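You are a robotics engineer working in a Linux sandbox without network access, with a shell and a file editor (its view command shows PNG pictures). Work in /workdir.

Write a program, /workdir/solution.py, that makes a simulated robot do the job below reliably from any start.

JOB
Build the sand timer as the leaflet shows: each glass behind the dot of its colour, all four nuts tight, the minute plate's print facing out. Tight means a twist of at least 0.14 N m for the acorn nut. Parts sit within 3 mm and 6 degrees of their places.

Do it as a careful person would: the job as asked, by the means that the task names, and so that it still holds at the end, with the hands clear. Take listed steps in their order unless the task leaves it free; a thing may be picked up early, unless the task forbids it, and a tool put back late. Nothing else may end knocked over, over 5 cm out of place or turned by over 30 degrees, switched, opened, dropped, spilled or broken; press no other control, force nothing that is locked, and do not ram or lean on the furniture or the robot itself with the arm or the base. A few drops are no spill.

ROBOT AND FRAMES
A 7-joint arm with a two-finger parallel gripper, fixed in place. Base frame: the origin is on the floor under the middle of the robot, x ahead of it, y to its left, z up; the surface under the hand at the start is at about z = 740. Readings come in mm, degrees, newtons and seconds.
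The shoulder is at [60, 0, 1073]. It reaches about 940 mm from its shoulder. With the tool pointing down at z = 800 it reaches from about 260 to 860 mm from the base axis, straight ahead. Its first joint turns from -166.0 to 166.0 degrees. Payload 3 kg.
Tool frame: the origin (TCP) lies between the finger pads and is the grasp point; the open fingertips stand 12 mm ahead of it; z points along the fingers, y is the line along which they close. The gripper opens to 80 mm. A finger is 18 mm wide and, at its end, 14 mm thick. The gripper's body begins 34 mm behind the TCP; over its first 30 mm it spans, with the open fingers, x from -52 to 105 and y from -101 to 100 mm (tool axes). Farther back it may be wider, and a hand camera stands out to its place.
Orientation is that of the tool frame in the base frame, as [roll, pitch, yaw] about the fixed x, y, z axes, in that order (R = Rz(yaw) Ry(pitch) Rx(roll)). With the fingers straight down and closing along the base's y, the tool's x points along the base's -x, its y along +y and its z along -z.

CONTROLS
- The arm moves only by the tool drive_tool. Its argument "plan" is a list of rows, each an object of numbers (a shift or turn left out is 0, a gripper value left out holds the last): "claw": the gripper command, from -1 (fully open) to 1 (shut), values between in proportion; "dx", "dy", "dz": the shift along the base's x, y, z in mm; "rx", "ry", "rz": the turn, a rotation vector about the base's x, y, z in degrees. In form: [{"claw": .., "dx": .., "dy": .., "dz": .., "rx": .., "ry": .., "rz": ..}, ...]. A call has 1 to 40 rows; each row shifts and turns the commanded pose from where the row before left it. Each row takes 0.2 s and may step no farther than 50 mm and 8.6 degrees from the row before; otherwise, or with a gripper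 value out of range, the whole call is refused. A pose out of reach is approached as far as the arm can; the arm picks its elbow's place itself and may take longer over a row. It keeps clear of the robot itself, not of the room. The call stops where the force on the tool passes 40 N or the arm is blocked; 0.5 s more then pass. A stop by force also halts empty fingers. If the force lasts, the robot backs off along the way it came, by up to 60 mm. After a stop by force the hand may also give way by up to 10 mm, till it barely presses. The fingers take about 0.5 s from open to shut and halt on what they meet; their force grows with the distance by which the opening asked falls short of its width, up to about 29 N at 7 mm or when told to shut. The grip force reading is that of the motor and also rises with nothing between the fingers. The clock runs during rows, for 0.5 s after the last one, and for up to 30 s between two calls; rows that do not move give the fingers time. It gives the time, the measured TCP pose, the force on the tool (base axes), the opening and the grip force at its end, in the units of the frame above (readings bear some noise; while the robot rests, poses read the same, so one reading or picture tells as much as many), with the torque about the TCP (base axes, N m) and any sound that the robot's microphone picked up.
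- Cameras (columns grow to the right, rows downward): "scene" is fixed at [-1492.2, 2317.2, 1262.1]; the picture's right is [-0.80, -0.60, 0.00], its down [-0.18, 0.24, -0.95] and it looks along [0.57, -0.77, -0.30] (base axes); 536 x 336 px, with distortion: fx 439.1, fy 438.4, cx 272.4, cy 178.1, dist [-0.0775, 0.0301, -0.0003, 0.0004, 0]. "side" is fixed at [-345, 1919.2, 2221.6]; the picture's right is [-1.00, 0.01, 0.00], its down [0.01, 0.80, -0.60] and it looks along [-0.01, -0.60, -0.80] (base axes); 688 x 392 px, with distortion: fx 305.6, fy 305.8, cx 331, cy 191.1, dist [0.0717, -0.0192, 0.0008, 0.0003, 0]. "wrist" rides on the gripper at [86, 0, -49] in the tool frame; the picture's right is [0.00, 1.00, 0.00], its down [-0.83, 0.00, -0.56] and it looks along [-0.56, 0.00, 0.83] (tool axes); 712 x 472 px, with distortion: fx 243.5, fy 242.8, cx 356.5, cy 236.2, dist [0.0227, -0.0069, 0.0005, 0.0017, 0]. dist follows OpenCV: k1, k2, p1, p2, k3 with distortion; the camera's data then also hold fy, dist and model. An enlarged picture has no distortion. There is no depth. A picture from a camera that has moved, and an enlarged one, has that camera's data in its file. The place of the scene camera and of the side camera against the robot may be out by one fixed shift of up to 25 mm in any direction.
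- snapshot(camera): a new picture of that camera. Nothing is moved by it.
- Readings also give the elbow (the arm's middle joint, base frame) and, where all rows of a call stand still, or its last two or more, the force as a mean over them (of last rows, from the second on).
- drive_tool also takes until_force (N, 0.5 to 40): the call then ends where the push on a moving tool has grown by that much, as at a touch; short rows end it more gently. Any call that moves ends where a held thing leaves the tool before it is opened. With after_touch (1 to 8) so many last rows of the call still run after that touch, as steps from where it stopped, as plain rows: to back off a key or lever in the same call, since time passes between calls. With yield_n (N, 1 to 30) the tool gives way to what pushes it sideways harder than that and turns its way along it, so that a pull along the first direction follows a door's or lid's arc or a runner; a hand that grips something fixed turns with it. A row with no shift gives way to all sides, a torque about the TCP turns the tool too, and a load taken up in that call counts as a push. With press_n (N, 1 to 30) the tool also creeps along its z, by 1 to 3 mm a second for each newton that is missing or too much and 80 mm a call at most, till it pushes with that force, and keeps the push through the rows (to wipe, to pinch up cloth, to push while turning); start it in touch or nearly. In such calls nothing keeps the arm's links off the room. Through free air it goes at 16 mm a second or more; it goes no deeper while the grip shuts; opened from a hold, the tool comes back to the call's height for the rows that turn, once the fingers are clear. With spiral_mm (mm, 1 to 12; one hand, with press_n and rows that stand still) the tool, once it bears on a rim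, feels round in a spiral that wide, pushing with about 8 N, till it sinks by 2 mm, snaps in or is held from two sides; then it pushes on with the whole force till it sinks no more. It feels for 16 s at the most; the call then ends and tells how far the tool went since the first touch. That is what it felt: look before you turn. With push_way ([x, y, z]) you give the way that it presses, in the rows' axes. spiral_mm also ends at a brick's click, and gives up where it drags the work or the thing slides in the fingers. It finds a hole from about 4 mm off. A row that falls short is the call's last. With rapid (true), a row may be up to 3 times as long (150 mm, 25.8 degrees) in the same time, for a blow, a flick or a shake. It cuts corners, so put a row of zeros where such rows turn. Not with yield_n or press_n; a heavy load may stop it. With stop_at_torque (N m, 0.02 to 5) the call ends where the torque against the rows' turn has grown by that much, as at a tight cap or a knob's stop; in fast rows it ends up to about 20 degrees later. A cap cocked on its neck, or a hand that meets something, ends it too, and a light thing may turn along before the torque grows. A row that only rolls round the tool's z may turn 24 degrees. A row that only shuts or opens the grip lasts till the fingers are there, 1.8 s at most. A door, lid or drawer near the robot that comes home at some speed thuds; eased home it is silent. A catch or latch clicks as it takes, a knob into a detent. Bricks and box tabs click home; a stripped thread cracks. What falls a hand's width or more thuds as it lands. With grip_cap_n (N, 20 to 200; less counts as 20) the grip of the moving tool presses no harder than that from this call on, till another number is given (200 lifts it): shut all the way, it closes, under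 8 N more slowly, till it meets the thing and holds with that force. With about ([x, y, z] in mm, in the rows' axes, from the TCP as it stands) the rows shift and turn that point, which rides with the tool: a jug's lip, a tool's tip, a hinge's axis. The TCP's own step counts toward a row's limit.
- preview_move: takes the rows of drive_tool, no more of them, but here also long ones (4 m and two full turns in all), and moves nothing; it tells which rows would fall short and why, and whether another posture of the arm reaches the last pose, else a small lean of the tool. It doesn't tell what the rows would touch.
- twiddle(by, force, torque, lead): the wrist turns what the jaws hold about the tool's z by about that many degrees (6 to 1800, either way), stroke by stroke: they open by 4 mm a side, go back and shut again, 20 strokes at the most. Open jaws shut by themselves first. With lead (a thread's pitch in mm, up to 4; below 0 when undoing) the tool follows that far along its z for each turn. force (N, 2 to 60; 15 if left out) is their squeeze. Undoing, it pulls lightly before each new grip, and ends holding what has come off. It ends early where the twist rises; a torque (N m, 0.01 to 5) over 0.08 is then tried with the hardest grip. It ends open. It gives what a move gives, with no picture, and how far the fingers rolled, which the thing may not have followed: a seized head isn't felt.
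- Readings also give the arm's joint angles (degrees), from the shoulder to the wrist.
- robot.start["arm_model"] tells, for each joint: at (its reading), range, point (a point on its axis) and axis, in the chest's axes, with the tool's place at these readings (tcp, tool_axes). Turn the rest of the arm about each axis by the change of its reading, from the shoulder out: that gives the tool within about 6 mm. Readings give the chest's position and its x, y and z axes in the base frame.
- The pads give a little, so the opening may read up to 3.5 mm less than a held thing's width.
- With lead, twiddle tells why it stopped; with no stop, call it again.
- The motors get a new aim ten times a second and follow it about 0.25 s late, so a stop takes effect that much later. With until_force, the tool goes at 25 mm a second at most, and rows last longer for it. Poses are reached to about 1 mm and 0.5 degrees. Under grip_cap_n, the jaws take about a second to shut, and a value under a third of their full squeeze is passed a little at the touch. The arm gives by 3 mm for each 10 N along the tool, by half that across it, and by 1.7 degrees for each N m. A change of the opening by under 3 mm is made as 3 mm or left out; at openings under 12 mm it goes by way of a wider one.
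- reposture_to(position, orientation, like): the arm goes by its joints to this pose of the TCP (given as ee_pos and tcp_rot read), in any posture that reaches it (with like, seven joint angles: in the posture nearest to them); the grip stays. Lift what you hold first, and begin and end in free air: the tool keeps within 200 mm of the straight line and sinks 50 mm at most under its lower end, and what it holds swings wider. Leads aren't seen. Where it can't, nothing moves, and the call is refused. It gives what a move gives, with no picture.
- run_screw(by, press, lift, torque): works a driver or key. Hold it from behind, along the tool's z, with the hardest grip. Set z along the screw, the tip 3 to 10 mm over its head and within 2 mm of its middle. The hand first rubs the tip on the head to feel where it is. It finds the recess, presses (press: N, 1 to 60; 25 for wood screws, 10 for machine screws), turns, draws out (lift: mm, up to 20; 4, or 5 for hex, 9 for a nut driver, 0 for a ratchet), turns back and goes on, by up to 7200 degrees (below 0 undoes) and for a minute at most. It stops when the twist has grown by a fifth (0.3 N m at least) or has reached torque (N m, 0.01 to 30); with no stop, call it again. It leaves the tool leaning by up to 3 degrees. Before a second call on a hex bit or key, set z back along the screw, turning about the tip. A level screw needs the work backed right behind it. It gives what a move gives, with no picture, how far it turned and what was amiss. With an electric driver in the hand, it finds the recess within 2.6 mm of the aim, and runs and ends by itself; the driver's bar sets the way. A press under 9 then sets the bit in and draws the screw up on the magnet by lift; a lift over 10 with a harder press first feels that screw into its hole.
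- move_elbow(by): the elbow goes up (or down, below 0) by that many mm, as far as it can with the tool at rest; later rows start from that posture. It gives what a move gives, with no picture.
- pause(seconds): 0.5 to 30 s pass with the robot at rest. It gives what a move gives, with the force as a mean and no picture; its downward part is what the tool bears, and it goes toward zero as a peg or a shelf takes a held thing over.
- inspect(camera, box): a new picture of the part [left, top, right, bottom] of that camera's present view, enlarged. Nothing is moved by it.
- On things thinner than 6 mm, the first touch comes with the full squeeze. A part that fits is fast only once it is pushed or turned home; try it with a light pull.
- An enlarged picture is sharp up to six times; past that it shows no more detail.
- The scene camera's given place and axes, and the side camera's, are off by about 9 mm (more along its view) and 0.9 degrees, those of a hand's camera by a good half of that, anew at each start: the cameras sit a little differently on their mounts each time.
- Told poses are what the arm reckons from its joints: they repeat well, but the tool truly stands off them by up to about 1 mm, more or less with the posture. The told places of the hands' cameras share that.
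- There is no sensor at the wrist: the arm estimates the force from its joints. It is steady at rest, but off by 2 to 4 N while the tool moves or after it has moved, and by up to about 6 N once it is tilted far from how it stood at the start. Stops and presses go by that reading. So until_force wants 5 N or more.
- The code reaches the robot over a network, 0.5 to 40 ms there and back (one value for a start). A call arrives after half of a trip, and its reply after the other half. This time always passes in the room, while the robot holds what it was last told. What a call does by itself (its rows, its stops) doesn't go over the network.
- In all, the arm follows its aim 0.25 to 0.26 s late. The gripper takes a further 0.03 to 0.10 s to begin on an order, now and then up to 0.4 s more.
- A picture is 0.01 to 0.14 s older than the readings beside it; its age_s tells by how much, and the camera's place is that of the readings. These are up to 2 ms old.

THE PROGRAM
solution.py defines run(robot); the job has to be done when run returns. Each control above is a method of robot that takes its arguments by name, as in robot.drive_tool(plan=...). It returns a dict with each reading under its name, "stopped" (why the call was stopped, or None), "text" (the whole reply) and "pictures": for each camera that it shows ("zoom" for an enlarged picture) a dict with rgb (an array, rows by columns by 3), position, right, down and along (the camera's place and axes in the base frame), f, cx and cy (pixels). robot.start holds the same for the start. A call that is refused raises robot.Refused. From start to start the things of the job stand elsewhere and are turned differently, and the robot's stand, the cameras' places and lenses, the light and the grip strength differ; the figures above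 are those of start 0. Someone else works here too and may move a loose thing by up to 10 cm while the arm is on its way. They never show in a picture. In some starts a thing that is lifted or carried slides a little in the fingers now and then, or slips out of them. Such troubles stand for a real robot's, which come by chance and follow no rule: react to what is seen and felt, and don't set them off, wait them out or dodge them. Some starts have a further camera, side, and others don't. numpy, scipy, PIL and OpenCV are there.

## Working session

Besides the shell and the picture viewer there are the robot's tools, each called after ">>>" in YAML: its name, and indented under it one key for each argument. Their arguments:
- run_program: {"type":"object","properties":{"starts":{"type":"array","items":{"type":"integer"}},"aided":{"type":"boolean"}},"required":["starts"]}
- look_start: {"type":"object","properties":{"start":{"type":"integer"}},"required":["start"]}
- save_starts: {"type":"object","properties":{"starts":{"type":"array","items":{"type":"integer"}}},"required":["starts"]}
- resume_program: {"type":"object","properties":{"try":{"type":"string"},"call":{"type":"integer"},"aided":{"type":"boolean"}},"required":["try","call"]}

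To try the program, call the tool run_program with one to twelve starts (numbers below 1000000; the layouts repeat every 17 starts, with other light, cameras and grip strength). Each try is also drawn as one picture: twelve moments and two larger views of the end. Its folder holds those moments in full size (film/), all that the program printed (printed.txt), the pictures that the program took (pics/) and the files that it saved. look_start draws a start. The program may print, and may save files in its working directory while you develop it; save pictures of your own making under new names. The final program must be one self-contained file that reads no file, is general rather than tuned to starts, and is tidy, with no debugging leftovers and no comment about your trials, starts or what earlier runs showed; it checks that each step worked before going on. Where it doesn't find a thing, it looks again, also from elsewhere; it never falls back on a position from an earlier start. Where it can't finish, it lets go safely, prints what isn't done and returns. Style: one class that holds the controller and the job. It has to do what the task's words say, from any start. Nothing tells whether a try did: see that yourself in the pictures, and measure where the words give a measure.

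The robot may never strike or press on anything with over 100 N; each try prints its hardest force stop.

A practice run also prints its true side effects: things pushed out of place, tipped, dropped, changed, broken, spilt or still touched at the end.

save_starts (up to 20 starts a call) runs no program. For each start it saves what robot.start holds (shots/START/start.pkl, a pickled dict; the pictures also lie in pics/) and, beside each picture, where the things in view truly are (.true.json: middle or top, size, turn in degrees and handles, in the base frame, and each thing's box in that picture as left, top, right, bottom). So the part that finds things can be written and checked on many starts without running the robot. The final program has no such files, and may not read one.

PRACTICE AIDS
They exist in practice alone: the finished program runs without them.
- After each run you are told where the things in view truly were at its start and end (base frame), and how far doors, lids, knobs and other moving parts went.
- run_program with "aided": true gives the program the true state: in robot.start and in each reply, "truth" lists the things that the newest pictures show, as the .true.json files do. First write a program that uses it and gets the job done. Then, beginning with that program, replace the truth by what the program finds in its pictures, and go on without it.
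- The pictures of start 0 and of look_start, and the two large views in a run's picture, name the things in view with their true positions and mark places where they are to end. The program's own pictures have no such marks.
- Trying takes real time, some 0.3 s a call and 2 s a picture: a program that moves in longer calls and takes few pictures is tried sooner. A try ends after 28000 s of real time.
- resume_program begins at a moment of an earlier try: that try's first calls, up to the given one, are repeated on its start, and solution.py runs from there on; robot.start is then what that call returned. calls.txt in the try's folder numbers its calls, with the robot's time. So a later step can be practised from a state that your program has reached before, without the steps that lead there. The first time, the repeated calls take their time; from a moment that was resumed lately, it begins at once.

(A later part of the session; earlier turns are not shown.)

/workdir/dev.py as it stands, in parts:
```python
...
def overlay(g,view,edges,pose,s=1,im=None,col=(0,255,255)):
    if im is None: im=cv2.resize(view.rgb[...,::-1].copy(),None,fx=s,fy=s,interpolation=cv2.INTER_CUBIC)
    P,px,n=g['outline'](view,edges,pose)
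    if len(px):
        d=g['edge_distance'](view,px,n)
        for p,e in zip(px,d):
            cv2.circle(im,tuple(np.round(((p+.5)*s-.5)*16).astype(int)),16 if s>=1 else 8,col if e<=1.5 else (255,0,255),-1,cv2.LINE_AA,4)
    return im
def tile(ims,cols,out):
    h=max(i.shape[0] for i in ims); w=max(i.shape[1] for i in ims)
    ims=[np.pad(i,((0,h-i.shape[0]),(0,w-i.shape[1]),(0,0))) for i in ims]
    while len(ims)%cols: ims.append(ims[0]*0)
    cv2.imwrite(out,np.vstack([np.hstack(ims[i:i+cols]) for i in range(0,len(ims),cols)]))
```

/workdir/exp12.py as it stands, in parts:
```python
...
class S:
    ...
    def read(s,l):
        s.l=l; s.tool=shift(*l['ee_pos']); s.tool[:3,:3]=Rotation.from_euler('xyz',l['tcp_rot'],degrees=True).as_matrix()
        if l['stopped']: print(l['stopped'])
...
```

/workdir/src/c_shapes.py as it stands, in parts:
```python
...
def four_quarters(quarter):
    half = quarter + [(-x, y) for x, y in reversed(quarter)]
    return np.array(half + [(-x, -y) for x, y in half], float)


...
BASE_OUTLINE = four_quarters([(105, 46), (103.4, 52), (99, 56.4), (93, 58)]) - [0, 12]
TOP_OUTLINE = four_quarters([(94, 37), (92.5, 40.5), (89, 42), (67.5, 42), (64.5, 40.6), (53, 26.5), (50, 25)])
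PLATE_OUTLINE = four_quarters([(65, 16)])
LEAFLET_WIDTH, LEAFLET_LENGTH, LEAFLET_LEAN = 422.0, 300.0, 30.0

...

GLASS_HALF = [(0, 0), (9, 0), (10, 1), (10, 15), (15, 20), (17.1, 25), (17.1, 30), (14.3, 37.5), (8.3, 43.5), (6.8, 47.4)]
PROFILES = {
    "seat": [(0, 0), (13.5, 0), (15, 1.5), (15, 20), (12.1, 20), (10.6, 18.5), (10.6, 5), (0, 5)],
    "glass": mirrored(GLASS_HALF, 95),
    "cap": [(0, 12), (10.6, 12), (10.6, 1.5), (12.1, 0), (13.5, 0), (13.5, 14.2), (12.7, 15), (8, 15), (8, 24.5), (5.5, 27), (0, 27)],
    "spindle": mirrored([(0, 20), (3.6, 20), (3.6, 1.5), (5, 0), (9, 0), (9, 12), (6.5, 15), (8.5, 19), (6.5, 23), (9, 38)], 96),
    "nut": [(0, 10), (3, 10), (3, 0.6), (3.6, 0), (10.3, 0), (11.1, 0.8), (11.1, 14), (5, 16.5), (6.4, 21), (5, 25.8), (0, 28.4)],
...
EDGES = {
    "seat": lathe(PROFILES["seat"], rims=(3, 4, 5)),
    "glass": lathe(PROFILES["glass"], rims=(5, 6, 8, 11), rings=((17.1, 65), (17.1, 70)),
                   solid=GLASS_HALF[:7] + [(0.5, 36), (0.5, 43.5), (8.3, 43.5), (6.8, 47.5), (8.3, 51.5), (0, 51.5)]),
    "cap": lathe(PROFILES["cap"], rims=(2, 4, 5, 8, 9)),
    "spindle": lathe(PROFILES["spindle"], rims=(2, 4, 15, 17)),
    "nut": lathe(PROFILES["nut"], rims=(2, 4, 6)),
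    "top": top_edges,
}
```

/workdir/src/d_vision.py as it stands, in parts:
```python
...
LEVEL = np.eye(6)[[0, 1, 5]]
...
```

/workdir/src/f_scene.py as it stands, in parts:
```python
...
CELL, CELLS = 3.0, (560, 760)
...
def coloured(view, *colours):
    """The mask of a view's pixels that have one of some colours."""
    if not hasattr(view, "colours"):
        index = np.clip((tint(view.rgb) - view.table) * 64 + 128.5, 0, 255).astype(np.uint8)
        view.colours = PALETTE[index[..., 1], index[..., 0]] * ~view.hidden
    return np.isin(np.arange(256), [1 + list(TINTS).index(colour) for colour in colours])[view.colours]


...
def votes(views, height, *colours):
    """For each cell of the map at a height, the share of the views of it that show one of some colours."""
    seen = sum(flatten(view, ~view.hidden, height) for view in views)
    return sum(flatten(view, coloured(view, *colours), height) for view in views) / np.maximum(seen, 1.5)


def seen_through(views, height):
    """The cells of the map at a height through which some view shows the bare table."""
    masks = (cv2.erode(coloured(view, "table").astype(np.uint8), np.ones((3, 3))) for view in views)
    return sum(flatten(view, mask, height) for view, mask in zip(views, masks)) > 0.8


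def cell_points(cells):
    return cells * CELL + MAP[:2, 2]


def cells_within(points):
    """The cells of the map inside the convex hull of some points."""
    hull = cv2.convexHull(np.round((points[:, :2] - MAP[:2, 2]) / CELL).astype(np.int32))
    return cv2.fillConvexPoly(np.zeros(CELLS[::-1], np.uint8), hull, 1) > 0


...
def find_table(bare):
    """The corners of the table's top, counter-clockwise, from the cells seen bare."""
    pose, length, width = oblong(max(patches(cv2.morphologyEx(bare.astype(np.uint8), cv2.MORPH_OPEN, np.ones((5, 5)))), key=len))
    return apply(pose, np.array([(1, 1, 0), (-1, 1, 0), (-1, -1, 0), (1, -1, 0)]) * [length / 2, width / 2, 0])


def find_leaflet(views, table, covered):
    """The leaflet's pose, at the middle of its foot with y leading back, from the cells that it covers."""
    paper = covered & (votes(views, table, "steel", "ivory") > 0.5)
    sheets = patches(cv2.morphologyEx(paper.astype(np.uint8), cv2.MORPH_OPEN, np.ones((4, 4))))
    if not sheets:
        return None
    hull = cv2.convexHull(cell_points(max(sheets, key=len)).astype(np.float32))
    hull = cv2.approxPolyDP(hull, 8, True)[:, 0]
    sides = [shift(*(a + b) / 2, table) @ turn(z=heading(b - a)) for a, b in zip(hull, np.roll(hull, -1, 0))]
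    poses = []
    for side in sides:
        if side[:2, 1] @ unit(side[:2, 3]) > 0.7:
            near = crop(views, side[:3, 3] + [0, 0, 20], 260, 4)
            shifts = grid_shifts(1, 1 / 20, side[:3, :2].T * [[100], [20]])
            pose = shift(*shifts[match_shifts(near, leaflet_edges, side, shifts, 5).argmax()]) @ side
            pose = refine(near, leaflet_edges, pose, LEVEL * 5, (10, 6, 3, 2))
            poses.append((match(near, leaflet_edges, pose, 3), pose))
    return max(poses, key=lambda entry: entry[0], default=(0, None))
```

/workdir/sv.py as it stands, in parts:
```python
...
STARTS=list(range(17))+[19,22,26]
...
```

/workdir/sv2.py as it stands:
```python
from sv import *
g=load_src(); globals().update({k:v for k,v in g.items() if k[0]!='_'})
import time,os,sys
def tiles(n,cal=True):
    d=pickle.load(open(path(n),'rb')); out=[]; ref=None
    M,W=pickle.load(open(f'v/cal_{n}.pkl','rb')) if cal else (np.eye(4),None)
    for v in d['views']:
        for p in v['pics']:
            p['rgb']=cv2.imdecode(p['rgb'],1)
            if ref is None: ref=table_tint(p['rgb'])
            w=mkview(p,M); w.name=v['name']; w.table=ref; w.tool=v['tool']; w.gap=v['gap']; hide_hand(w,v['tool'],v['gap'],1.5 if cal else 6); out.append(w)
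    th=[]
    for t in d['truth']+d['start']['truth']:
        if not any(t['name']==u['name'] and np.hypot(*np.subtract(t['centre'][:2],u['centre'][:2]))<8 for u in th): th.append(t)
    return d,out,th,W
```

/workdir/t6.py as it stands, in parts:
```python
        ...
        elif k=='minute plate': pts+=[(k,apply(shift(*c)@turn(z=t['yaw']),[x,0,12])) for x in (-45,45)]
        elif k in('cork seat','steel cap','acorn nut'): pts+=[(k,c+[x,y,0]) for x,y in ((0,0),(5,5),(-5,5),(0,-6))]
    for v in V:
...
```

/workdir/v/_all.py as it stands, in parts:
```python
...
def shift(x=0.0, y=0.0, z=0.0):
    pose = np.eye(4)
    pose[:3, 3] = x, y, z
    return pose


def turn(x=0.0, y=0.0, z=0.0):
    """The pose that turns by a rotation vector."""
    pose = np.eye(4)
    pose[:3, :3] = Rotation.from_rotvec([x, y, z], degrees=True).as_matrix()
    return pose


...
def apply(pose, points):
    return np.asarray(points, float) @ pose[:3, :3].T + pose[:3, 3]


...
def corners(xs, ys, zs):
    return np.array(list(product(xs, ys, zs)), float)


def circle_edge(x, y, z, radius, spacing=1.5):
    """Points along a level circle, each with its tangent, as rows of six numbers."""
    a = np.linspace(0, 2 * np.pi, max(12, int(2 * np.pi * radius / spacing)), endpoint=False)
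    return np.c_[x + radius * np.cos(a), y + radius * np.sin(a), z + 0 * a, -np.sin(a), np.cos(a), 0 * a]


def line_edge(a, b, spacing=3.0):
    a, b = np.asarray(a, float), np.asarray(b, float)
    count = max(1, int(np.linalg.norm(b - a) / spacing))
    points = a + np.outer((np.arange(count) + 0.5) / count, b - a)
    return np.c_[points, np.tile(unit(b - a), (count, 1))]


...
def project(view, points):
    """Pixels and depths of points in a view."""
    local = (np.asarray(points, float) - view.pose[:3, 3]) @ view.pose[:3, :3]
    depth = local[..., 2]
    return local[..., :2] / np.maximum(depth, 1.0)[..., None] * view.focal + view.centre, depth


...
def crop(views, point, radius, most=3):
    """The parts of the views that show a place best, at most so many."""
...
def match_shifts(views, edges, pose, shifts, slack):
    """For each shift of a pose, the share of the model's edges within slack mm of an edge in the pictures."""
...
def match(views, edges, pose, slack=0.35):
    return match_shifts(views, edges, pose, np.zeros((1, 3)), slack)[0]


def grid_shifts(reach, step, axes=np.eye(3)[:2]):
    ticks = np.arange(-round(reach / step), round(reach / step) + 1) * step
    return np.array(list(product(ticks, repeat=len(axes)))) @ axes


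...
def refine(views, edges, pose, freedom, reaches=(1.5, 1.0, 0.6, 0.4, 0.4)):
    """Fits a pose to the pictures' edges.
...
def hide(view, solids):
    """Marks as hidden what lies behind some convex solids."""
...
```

View /workdir/v/a.png

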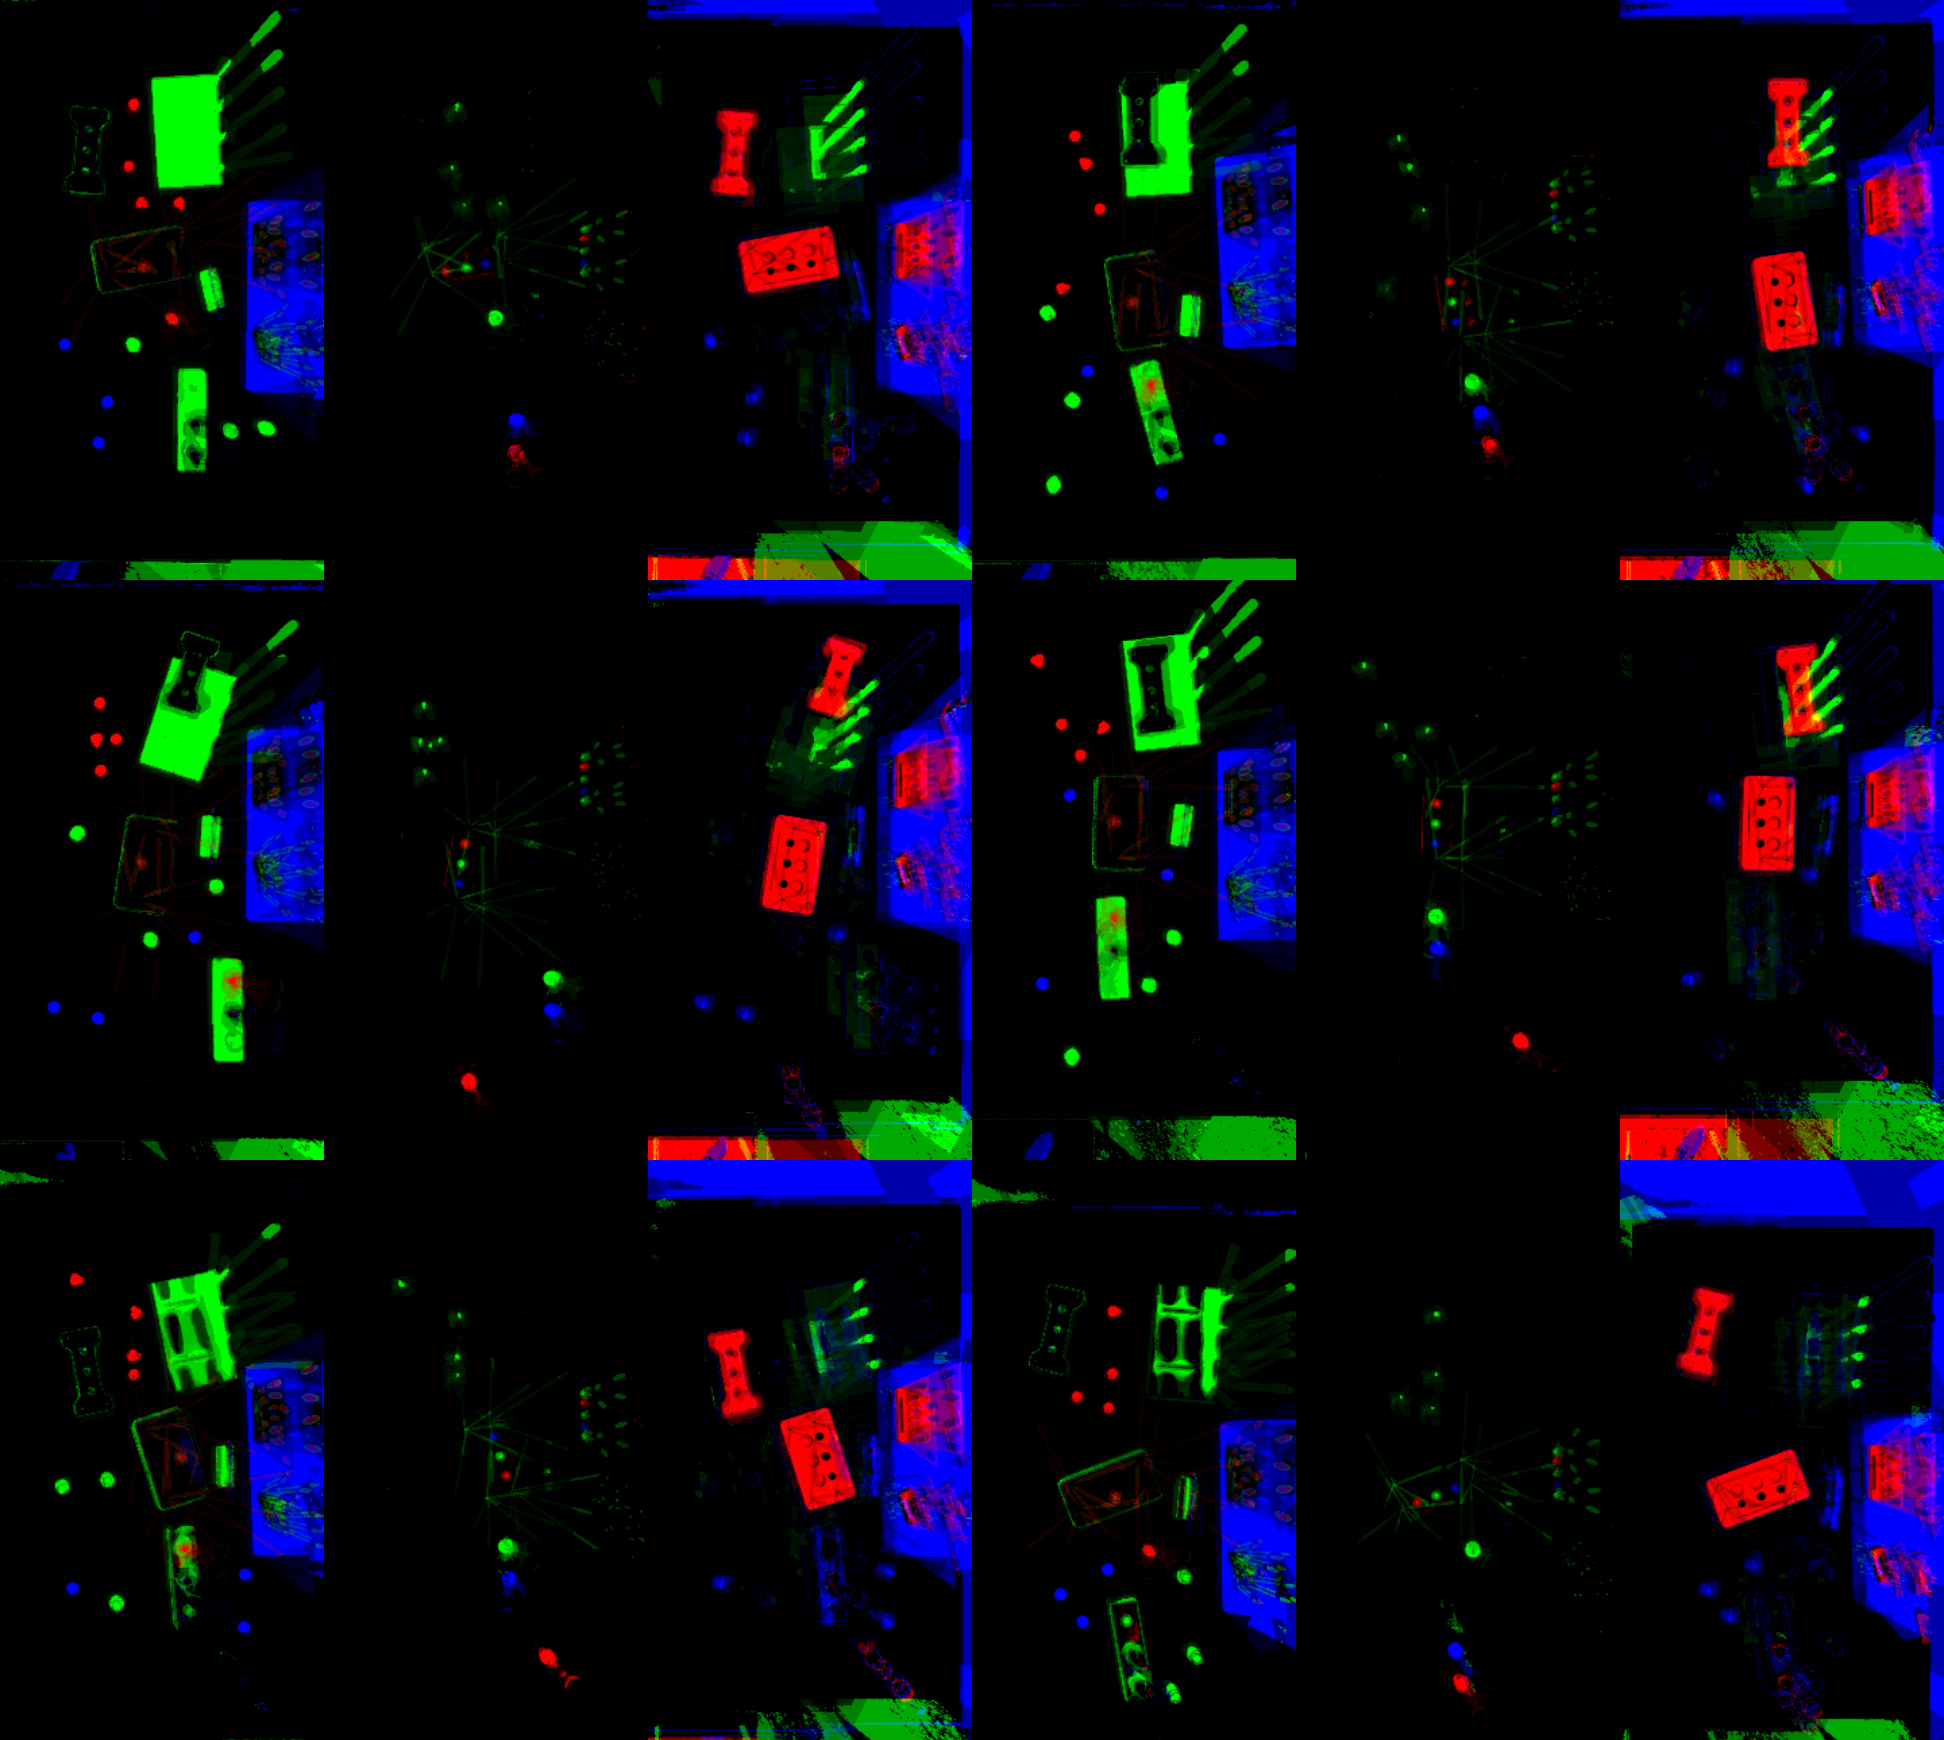

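```bash
cd /workdir; python - <<'E'
s=open('src/c_shapes.py').read()
s=s.replace("PLATE_OUTLINE = four_quarters([(65, 16)])\n","")
s=s.replace('''GLASS_HALF =''','''def plate_edges(eye):
    """The plate's frame lies on the middle of its lower edge, with the print toward -y."""
    face = np.copysign(1.5, eye[1])
    rows = [line_edge([-65, y, 32], [65, y, 32]) for y in (-1.5, 1.5)]
    for x in (-65, 65):
        rows += [line_edge([x, face, 9], [x, face, 32], 1), line_edge([x, -1.5, 32], [x, 1.5, 32], 1)]
    return np.vstack(rows)


GLASS_HALF =''')
s=s.replace('''    "top": top_edges,
}''','''    "top": top_edges,
    "plate": plate_edges,
}
HEIGHTS = {kind: max(z for _, z in profile) for kind, profile in PROFILES.items()}
RADII = {kind: max(r for r, _ in profile) for kind, profile in PROFILES.items()}''')
open('src/c_shapes.py','w').write(s)
s=open('src/f_scene.py').read()
s=s.replace('''    return max(poses, key=lambda entry: entry[0], default=(0, None))''','''    score, pose = max(poses, key=lambda entry: entry[0], default=(0, None))
    return pose if score > 0.5 else None''')
s+='''

def middle_of(part):
    return apply(part.pose, [0, 0, HEIGHTS[part.kind] / 2])


def search(views, edges, pose, shifts, slack):
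    """The best of some shifts of a pose, and its match."""
    scores = match_shifts(views, edges, pose, shifts, slack)
    return shift(*shifts[scores.argmax()]) @ pose, scores.max()


def overlap(views, kind, pose):
    """How well a turned part's silhouette agrees with what is not bare table in the views, from 0 to 1."""
    rings = [apply(pose, circle_edge(0, 0, z, max(r, 0.1), 4)[:, :3]) for r, z in PROFILES[kind]]
    both = either = 0
    for view in views:
        shape = SimpleNamespace(**{**vars(view), "hidden": np.zeros_like(view.hidden)})
        hide(shape, map(np.vstack, zip(rings, rings[1:])))
        scale = view.focal / project(view, pose[:3, 3])[1]
        around = cv2.distanceTransform((~shape.hidden).astype(np.uint8), cv2.DIST_L2, 3) < 7 * scale
        seen = np.where(shape.hidden, ~coloured(view, "table"), coloured(view, *COLOURS[kind])) & around & ~view.hidden
        both += (seen & shape.hidden).sum() / scale
        either += ((seen | shape.hidden) & ~view.hidden).sum() / scale
    return both / max(either, 1)


def locate(views, kind, place, reach, floors, only_upright=False):
    """A turned part that rests within reach of a place, on a floor at one of some heights, with its score."""
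    height, edges = HEIGHTS[kind], EDGES[kind]
    near = crop(views, np.r_[place[:2], floors[0] + height / 2], height / 2 + reach + 8)
    shifts = np.vstack([grid_shifts(reach, 1.5) + [0, 0, floor - floors[0]] for floor in floors])
    standing = shift(*place[:2], floors[0])

    def settle(pose, freedom):
        pose = refine(near, edges, pose, freedom)
        score = match(near, edges, pose, 0.5)
        return SimpleNamespace(kind=kind, pose=pose, score=(score + overlap(near, kind, pose)) / 2 if height < 50 else score)

    upright = settle(search(near, edges, standing, shifts, 1.5)[0], LEVEL[:2])
    if upright.score > 0.88 or only_upright or not near:
        return upright
    rests = [standing @ turn(z=a) @ shift(z=RADII[kind]) @ turn(y=90) @ shift(z=-height / 2) for a in range(0, 360, 20)]
    rests = [search(near, edges, pose, shifts, 1.5) for pose in rests + [standing @ shift(z=height) @ turn(x=180)]]
    rests.sort(key=lambda entry: -entry[1] - overlap(near, kind, entry[0]))
    return max([upright] + [settle(pose, LEVEL * [[1], [1], [5]]) for pose, _ in rests[:3]], key=lambda part: part.score)


def peaks(scores, least, spacing, most):
    """The places of the highest cells of a map."""
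    scores, found = scores.copy(), []
    while len(found) < most and scores.max() > least:
        cell = np.unravel_index(scores.argmax(), scores.shape)[::-1]
        found.append(cell_points(np.array(cell)))
        cv2.circle(scores, tuple(map(int, cell)), int(spacing / CELL), 0, -1)
    return found


def spots(scores, radius):
    """How much each cell of a map stands out as the middle of a round spot."""
    inner, outer = (int(2 * r / CELL) | 1 for r in (0.7 * radius, radius + 7))
    ring = cv2.circle(np.zeros((outer + 2, outer + 2), np.float32), (outer // 2 + 1,) * 2, outer // 2, 1)
    return cv2.blur(scores, (inner, inner)) - cv2.filter2D(scores, -1, ring / ring.sum())


def distinct(parts, count):
    kept = []
    for part in sorted(parts, key=lambda part: -part.score):
        if all(np.linalg.norm(middle_of(part) - middle_of(other)) > 18 for other in kept):
            kept.append(part)
    return kept[:count]


def find_parts(views, table, area):
    """The loose turned parts within an area of the map."""
    parts = []
    solid = area & ~seen_through(views, table + 28)
    for colour in SANDS:
        seeds = peaks(spots(votes(views, table + 28, colour), 15) * solid, 0.25, 20, 3)
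        found = distinct([locate(views, "glass", seed, 15, [table, table + 6], True) for seed in seeds], 3)
        print(colour, [round(p.score, 2) for p in found], end=' ')
        for glass in found[:1]:
            glass.colour = colour
            parts.append(glass)
    solid = area & ~seen_through(views, table + 90)
    wood = np.minimum(votes(views, table + 60, "wood"), votes(views, table + 92, "wood"))
    seeds = peaks(cv2.blur(wood, (3, 3)) * solid, 0.45, 20, 40)
    found = distinct([locate(views, "spindle", seed, 15, [table + 8], True) for seed in seeds], 6)
    print('sp', len(seeds), [round(p.score, 2) for p in found], end=' ')
    parts += found[:4]
    solid = area & ~seen_through(views, table + 12)
    for kind in ("seat", "cap", "nut"):
        seeds = peaks(spots(votes(views, table + 12, *COLOURS[kind]), RADII[kind]) * solid, 0.3, 20, COUNTS[kind] + 3)
        found = distinct([locate(views, kind, seed, 8, [table]) for seed in seeds], 9)
        print(kind, [round(p.score, 2) for p in found], end=' ')
        parts += found[:COUNTS[kind]]
    return parts
'''
s=s.replace('''SANDS =''','''COLOURS = {"seat": ("wood",), "cap": ("steel",), "nut": ("yellow",), "spindle": ("wood",), "glass": ("blue", "yellow", "red")}
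COUNTS = {"seat": 3, "glass": 3, "cap": 3, "spindle": 4, "top": 1, "nut": 4, "plate": 1}
SANDS =''')
open('src/f_scene.py','w').write(s)
E
cat > t9.py <<'E'
from sv2 import *
np.set_printoptions(legacy='1.25')
KN={'cork seat':'seat','steel cap':'cap','acorn nut':'nut','spindle':'spindle'}
ims=[]
for n in map(int,sys.argv[1:]) if sys.argv[1:] else STARTS:
    d,V,th,W=tiles(n); V=[v for v in V if v.name in('near','far')]; t=time.time(); z=W[2,3]
    bare=seen_through(V,z); T=find_table(bare); inside=cells_within(T); L=find_leaflet(V,z,inside&~bare)
    area=cv2.erode(inside.astype(np.uint8),np.ones((15,15)))>0; area&=~cells_within(apply(L,corners((-215,215),(-3,300),(0,))))&~cells_within(apply(W,np.c_[BASE_OUTLINE,0*BASE_OUTLINE[:,0]]))
    print(n,end=' '); P=find_parts(V,z,area); print('%.1fs'%(time.time()-t))
    for t in th:
        k=KN.get(t['name'],'glass' if 'glass' in t['name'] else None)
        if k:
            e=min(np.linalg.norm(middle_of(p)-t['centre']) for p in P if p.kind==k)
            if e>2.5: print('    OFF',t['name'],t['centre'],round(e,1))
    for p in P:
        if p.kind=='nut':
            v=crop(V,middle_of(p),22,1)[0]; s=110/max(v.rgb.shape[:2]); im=overlay(g,v,EDGES['nut'],p.pose,s); cv2.putText(im,'%d %.0f %.2f'%(n,p.pose[2,2],p.score),(2,10),0,.4,(255,255,255)); ims.append(im)
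tile(ims,16,'v/a.png')
E
python t9.py
```

```text
0 blue [0.71] yellow [0.72, 0.18, 0.16] red [0.68] sp 40 [0.72, 0.65, 0.65, 0.59, 0.38, 0.37] seat [0.89, 0.87, 0.79, 0.69, 0.65] cap [0.7, 0.68, 0.66] nut [0.78, 0.77, 0.72, 0.71, 0.57] 11.0s
    OFF spindle [752.0, -257.0, 796.0] 3.4
    OFF spindle [748.0, -317.0, 796.0] 3.4
    OFF spindle [744.0, -376.0, 796.0] 3.6
    OFF acorn nut [678.0, -178.0, 750.0] 2.5
1 blue [0.83] yellow [0.79, 0.14, 0.1] red [0.83] sp 40 [0.81, 0.78, 0.76, 0.68, 0.26, 0.25] seat [0.92, 0.92, 0.9, 0.67, 0.56] cap [0.75, 0.73, 0.68, 0.45, 0.43, 0.43] nut [0.9, 0.89, 0.81, 0.79, 0.53] 9.9s
    OFF cork seat [458.0, 445.0, 750.0] 2.8
2 blue [0.79] yellow [0.79, 0.15, 0.11] red [0.83] sp 40 [0.8, 0.8, 0.79, 0.76, 0.32, 0.29] seat [0.94, 0.93, 0.92, 0.68, 0.56, 0.48] cap [0.73, 0.72, 0.71] nut [0.87, 0.87, 0.82, 0.81, 0.53] 8.9s
3 blue [0.78] yellow [0.77, 0.13, 0.1] red [0.75] sp 40 [0.83, 0.8, 0.8, 0.77, 0.31, 0.28] seat [0.93, 0.93, 0.92, 0.64, 0.51, 0.51] cap [0.76, 0.75, 0.73] nut [0.89, 0.86, 0.85, 0.83, 0.5] 7.6s
4 blue [0.73] yellow [0.76, 0.16, 0.15] red [0.76] sp 40 [0.93, 0.9, 0.89, 0.86, 0.41, 0.4] seat [0.92, 0.91, 0.89, 0.71, 0.63, 0.49] cap [0.71, 0.71, 0.7, 0.53, 0.52] nut [0.91, 0.9, 0.85, 0.56] 7.8s
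    OFF blue sand glass [725.0, 271.0, 793.0] 2.8
    OFF red sand glass [830.0, 437.0, 787.0] 3.2
    OFF spindle [758.0, -162.0, 796.0] 2.9
    OFF spindle [748.0, -221.0, 796.0] 3.3
    OFF spindle [738.0, -280.0, 796.0] 3.8
    OFF spindle [728.0, -339.0, 796.0] 4.2
5 blue [0.6] yellow [0.75, 0.12, 0.09] red [0.69] sp 40 [0.78, 0.78, 0.76, 0.76, 0.16, 0.15] seat [0.87, 0.83, 0.66, 0.49, 0.45] cap [0.74, 0.72, 0.65, 0.54] nut [0.85, 0.83, 0.81, 0.78, 0.56] 8.4s
    OFF blue sand glass [634.0, 455.0, 793.0] 3.7
    OFF cork seat [775.0, 468.0, 750.0] 99.1
6 blue [0.7] yellow [0.77, 0.13, 0.12] red [0.74] sp 40 [0.72, 0.68, 0.67, 0.64, 0.29, 0.26] seat [0.9, 0.9, 0.89, 0.58, 0.55, 0.48] cap [0.75, 0.71, 0.71] nut [0.9, 0.88, 0.79, 0.74, 0.52] 7.6s
    OFF cork seat [758.0, 175.0, 750.0] 2.7
    OFF blue sand glass [654.0, 347.0, 793.0] 3.3
    OFF steel cap [659.0, 195.0, 753.0] 3.1
    OFF cork seat [522.0, 325.0, 750.0] 3.1
    OFF yellow sand glass [659.0, 277.0, 793.0] 2.8
    OFF red sand glass [746.0, 412.0, 787.0] 3.8
    OFF spindle [754.0, -180.0, 796.0] 3.0
    OFF spindle [761.0, -239.0, 796.0] 3.8
    OFF spindle [768.0, -299.0, 796.0] 3.2
    OFF spindle [775.0, -358.0, 796.0] 4.6
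    OFF acorn nut [537.0, 19.0, 750.0] 3.2
7 blue [0.74, 0.42] yellow [0.81, 0.11, 0.09] red [0.78, 0.32] sp 40 [0.79, 0.79, 0.77, 0.76, 0.3, 0.2] seat [0.94, 0.94, 0.93, 0.54, 0.53, 0.52] cap [0.73, 0.7, 0.69, 0.49, 0.42] nut [0.9, 0.86, 0.82, 0.82, 0.53] 8.5s
8 blue [0.79] yellow [0.75, 0.13, 0.12] red [0.82] sp 40 [0.79, 0.77, 0.73, 0.71, 0.33, 0.2] seat [0.93, 0.91, 0.88, 0.7, 0.65, 0.51] cap [0.74, 0.73, 0.72, 0.62, 0.43] nut [0.91, 0.91, 0.91, 0.86, 0.51] 8.9s
    OFF spindle [775.0, -392.0, 796.0] 2.9
9 blue [0.78] yellow [0.73, 0.14, 0.11] red [0.8] sp 40 [0.85, 0.78, 0.77, 0.72, 0.31, 0.23] seat [0.92, 0.92, 0.91, 0.59, 0.58, 0.54] cap [0.74, 0.73, 0.7] nut [0.92, 0.89, 0.85, 0.83, 0.49] 6.2s
10 blue [0.68] yellow [0.68, 0.16, 0.12] red [0.74] sp 40 [0.78, 0.73, 0.72, 0.6, 0.3, 0.28] seat [0.88, 0.87, 0.85, 0.58, 0.5, 0.3] cap [0.67, 0.67, 0.62] nut [0.88, 0.8, 0.72, 0.71, 0.51] 7.7s
    OFF cork seat [742.0, 196.0, 750.0] 3.0
    OFF steel cap [679.0, 135.0, 753.0] 2.8
    OFF yellow sand glass [671.0, 230.0, 793.0] 2.8
    OFF red sand glass [810.0, 334.0, 787.0] 3.6
    OFF steel cap [511.0, -50.0, 753.0] 3.6
    OFF spindle [774.0, -231.0, 796.0] 4.6
    OFF spindle [764.0, -291.0, 796.0] 3.3
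    OFF spindle [755.0, -350.0, 796.0] 4.2
    OFF spindle [745.0, -409.0, 796.0] 5.4
    OFF acorn nut [437.0, -117.0, 750.0] 3.7
    OFF acorn nut [551.0, -186.0, 754.0] 2.8
    OFF acorn nut [565.0, -291.0, 750.0] 3.2
11 blue [0.69] yellow [0.73, 0.17, 0.11] red [0.69] sp 40 [0.71, 0.68, 0.65, 0.6, 0.29, 0.26] seat [0.87, 0.83, 0.83, 0.57, 0.52, 0.49] cap [0.76, 0.63, 0.62, 0.57] nut [0.8, 0.77, 0.77, 0.69, 0.55] 7.9s
    OFF acorn nut [417.0, -250.0, 750.0] 2.5
12 blue [0.76] yellow [0.77, 0.14, 0.13] red [0.81] sp 40 [0.69, 0.66, 0.65, 0.64, 0.31, 0.31] seat [0.94, 0.92, 0.59, 0.58, 0.56, 0.54] cap [0.78, 0.72, 0.72] nut [0.9, 0.9, 0.85, 0.81, 0.59] 7.1s
    OFF cork seat [500.0, 428.0, 750.0] 233.5
    OFF spindle [752.0, -419.0, 796.0] 3.1
    OFF spindle [746.0, -479.0, 796.0] 3.6
13 blue [0.78] yellow [0.79, 0.11, 0.09] red [0.75] sp 40 [0.85, 0.82, 0.79, 0.77, 0.29, 0.25] seat [0.95, 0.94, 0.93, 0.63, 0.58, 0.57] cap [0.76, 0.76, 0.73, 0.48, 0.43] nut [0.93, 0.92, 0.92, 0.88, 0.52] 7.0s
14 blue [0.75] yellow [0.75, 0.15, 0.1] red [0.71] sp 40 [0.73, 0.72, 0.68, 0.64, 0.29, 0.2] seat [0.91, 0.9, 0.9, 0.61, 0.56, 0.55] cap [0.69, 0.68, 0.64] nut [0.89, 0.89, 0.8, 0.76, 0.49] 6.6s
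    OFF spindle [734.0, -249.0, 796.0] 2.6
    OFF spindle [736.0, -309.0, 796.0] 3.1
15 blue [0.72] yellow [0.74, 0.12, 0.1] red [0.72] sp 40 [0.8, 0.79, 0.78, 0.73, 0.21, 0.18] seat [0.89, 0.87, 0.86, 0.62, 0.6, 0.57] cap [0.75, 0.72, 0.64, 0.48, 0.47] nut [0.87, 0.85, 0.77, 0.76, 0.5] 7.6s
    OFF spindle [668.0, 491.0, 796.0] 2.6
    OFF spindle [759.0, 413.0, 796.0] 2.7
    OFF spindle [805.0, 374.0, 796.0] 2.7
16 blue [0.65] yellow [0.66, 0.16, 0.13] red [0.59] sp 40 [0.65, 0.55, 0.5, 0.48, 0.32, 0.3] seat [0.84, 0.81, 0.8, 0.59, 0.57, 0.52] cap [0.68, 0.67, 0.62, 0.4] nut [0.76, 0.75, 0.72, 0.71, 0.5] 7.9s
    OFF blue sand glass [696.0, 292.0, 793.0] 4.4
    OFF steel cap [551.0, 364.0, 753.0] 3.2
    OFF cork seat [855.0, 368.0, 750.0] 4.0
    OFF yellow sand glass [692.0, 222.0, 793.0] 4.5
    OFF cork seat [682.0, 479.0, 750.0] 6.7
    OFF red sand glass [701.0, 362.0, 793.0] 5.1
    OFF steel cap [528.0, 448.0, 753.0] 5.2
    OFF spindle [759.0, -201.0, 796.0] 5.4
    OFF spindle [767.0, -260.0, 796.0] 4.8
    OFF spindle [774.0, -320.0, 796.0] 5.8
    OFF spindle [781.0, -379.0, 796.0] 6.0
19 blue [0.77] yellow [0.76, 0.12, 0.1] red [0.81, 0.4] sp 40 [0.79, 0.76, 0.76, 0.69, 0.27, 0.23] seat [0.92, 0.91, 0.87, 0.68, 0.47, 0.35] cap [0.69, 0.69, 0.68] nut [0.83, 0.79, 0.75, 0.74, 0.5] 6.9s
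    OFF red sand glass [774.0, 476.0, 787.0] 3.4
    OFF spindle [747.0, -351.0, 796.0] 3.0
22 blue [0.7] yellow [0.78, 0.1] red [0.75] sp 40 [0.76, 0.75, 0.75, 0.75, 0.3, 0.26] seat [0.9, 0.89, 0.88, 0.59, 0.59] cap [0.75, 0.74, 0.68, 0.54, 0.44, 0.44] nut [0.89, 0.86, 0.83, 0.77, 0.58] 7.6s
    OFF blue sand glass [634.0, 455.0, 793.0] 2.5
    OFF cork seat [775.0, 468.0, 750.0] 2.7
26 blue [0.78] yellow [0.74, 0.11, 0.11] red [0.79] sp 40 [0.86, 0.8, 0.76, 0.76, 0.3, 0.24] seat [0.94, 0.93, 0.93, 0.69, 0.68, 0.6] cap [0.75, 0.72, 0.69, 0.49, 0.48, 0.45] nut [0.93, 0.91, 0.86, 0.86, 0.52] 6.6s
```

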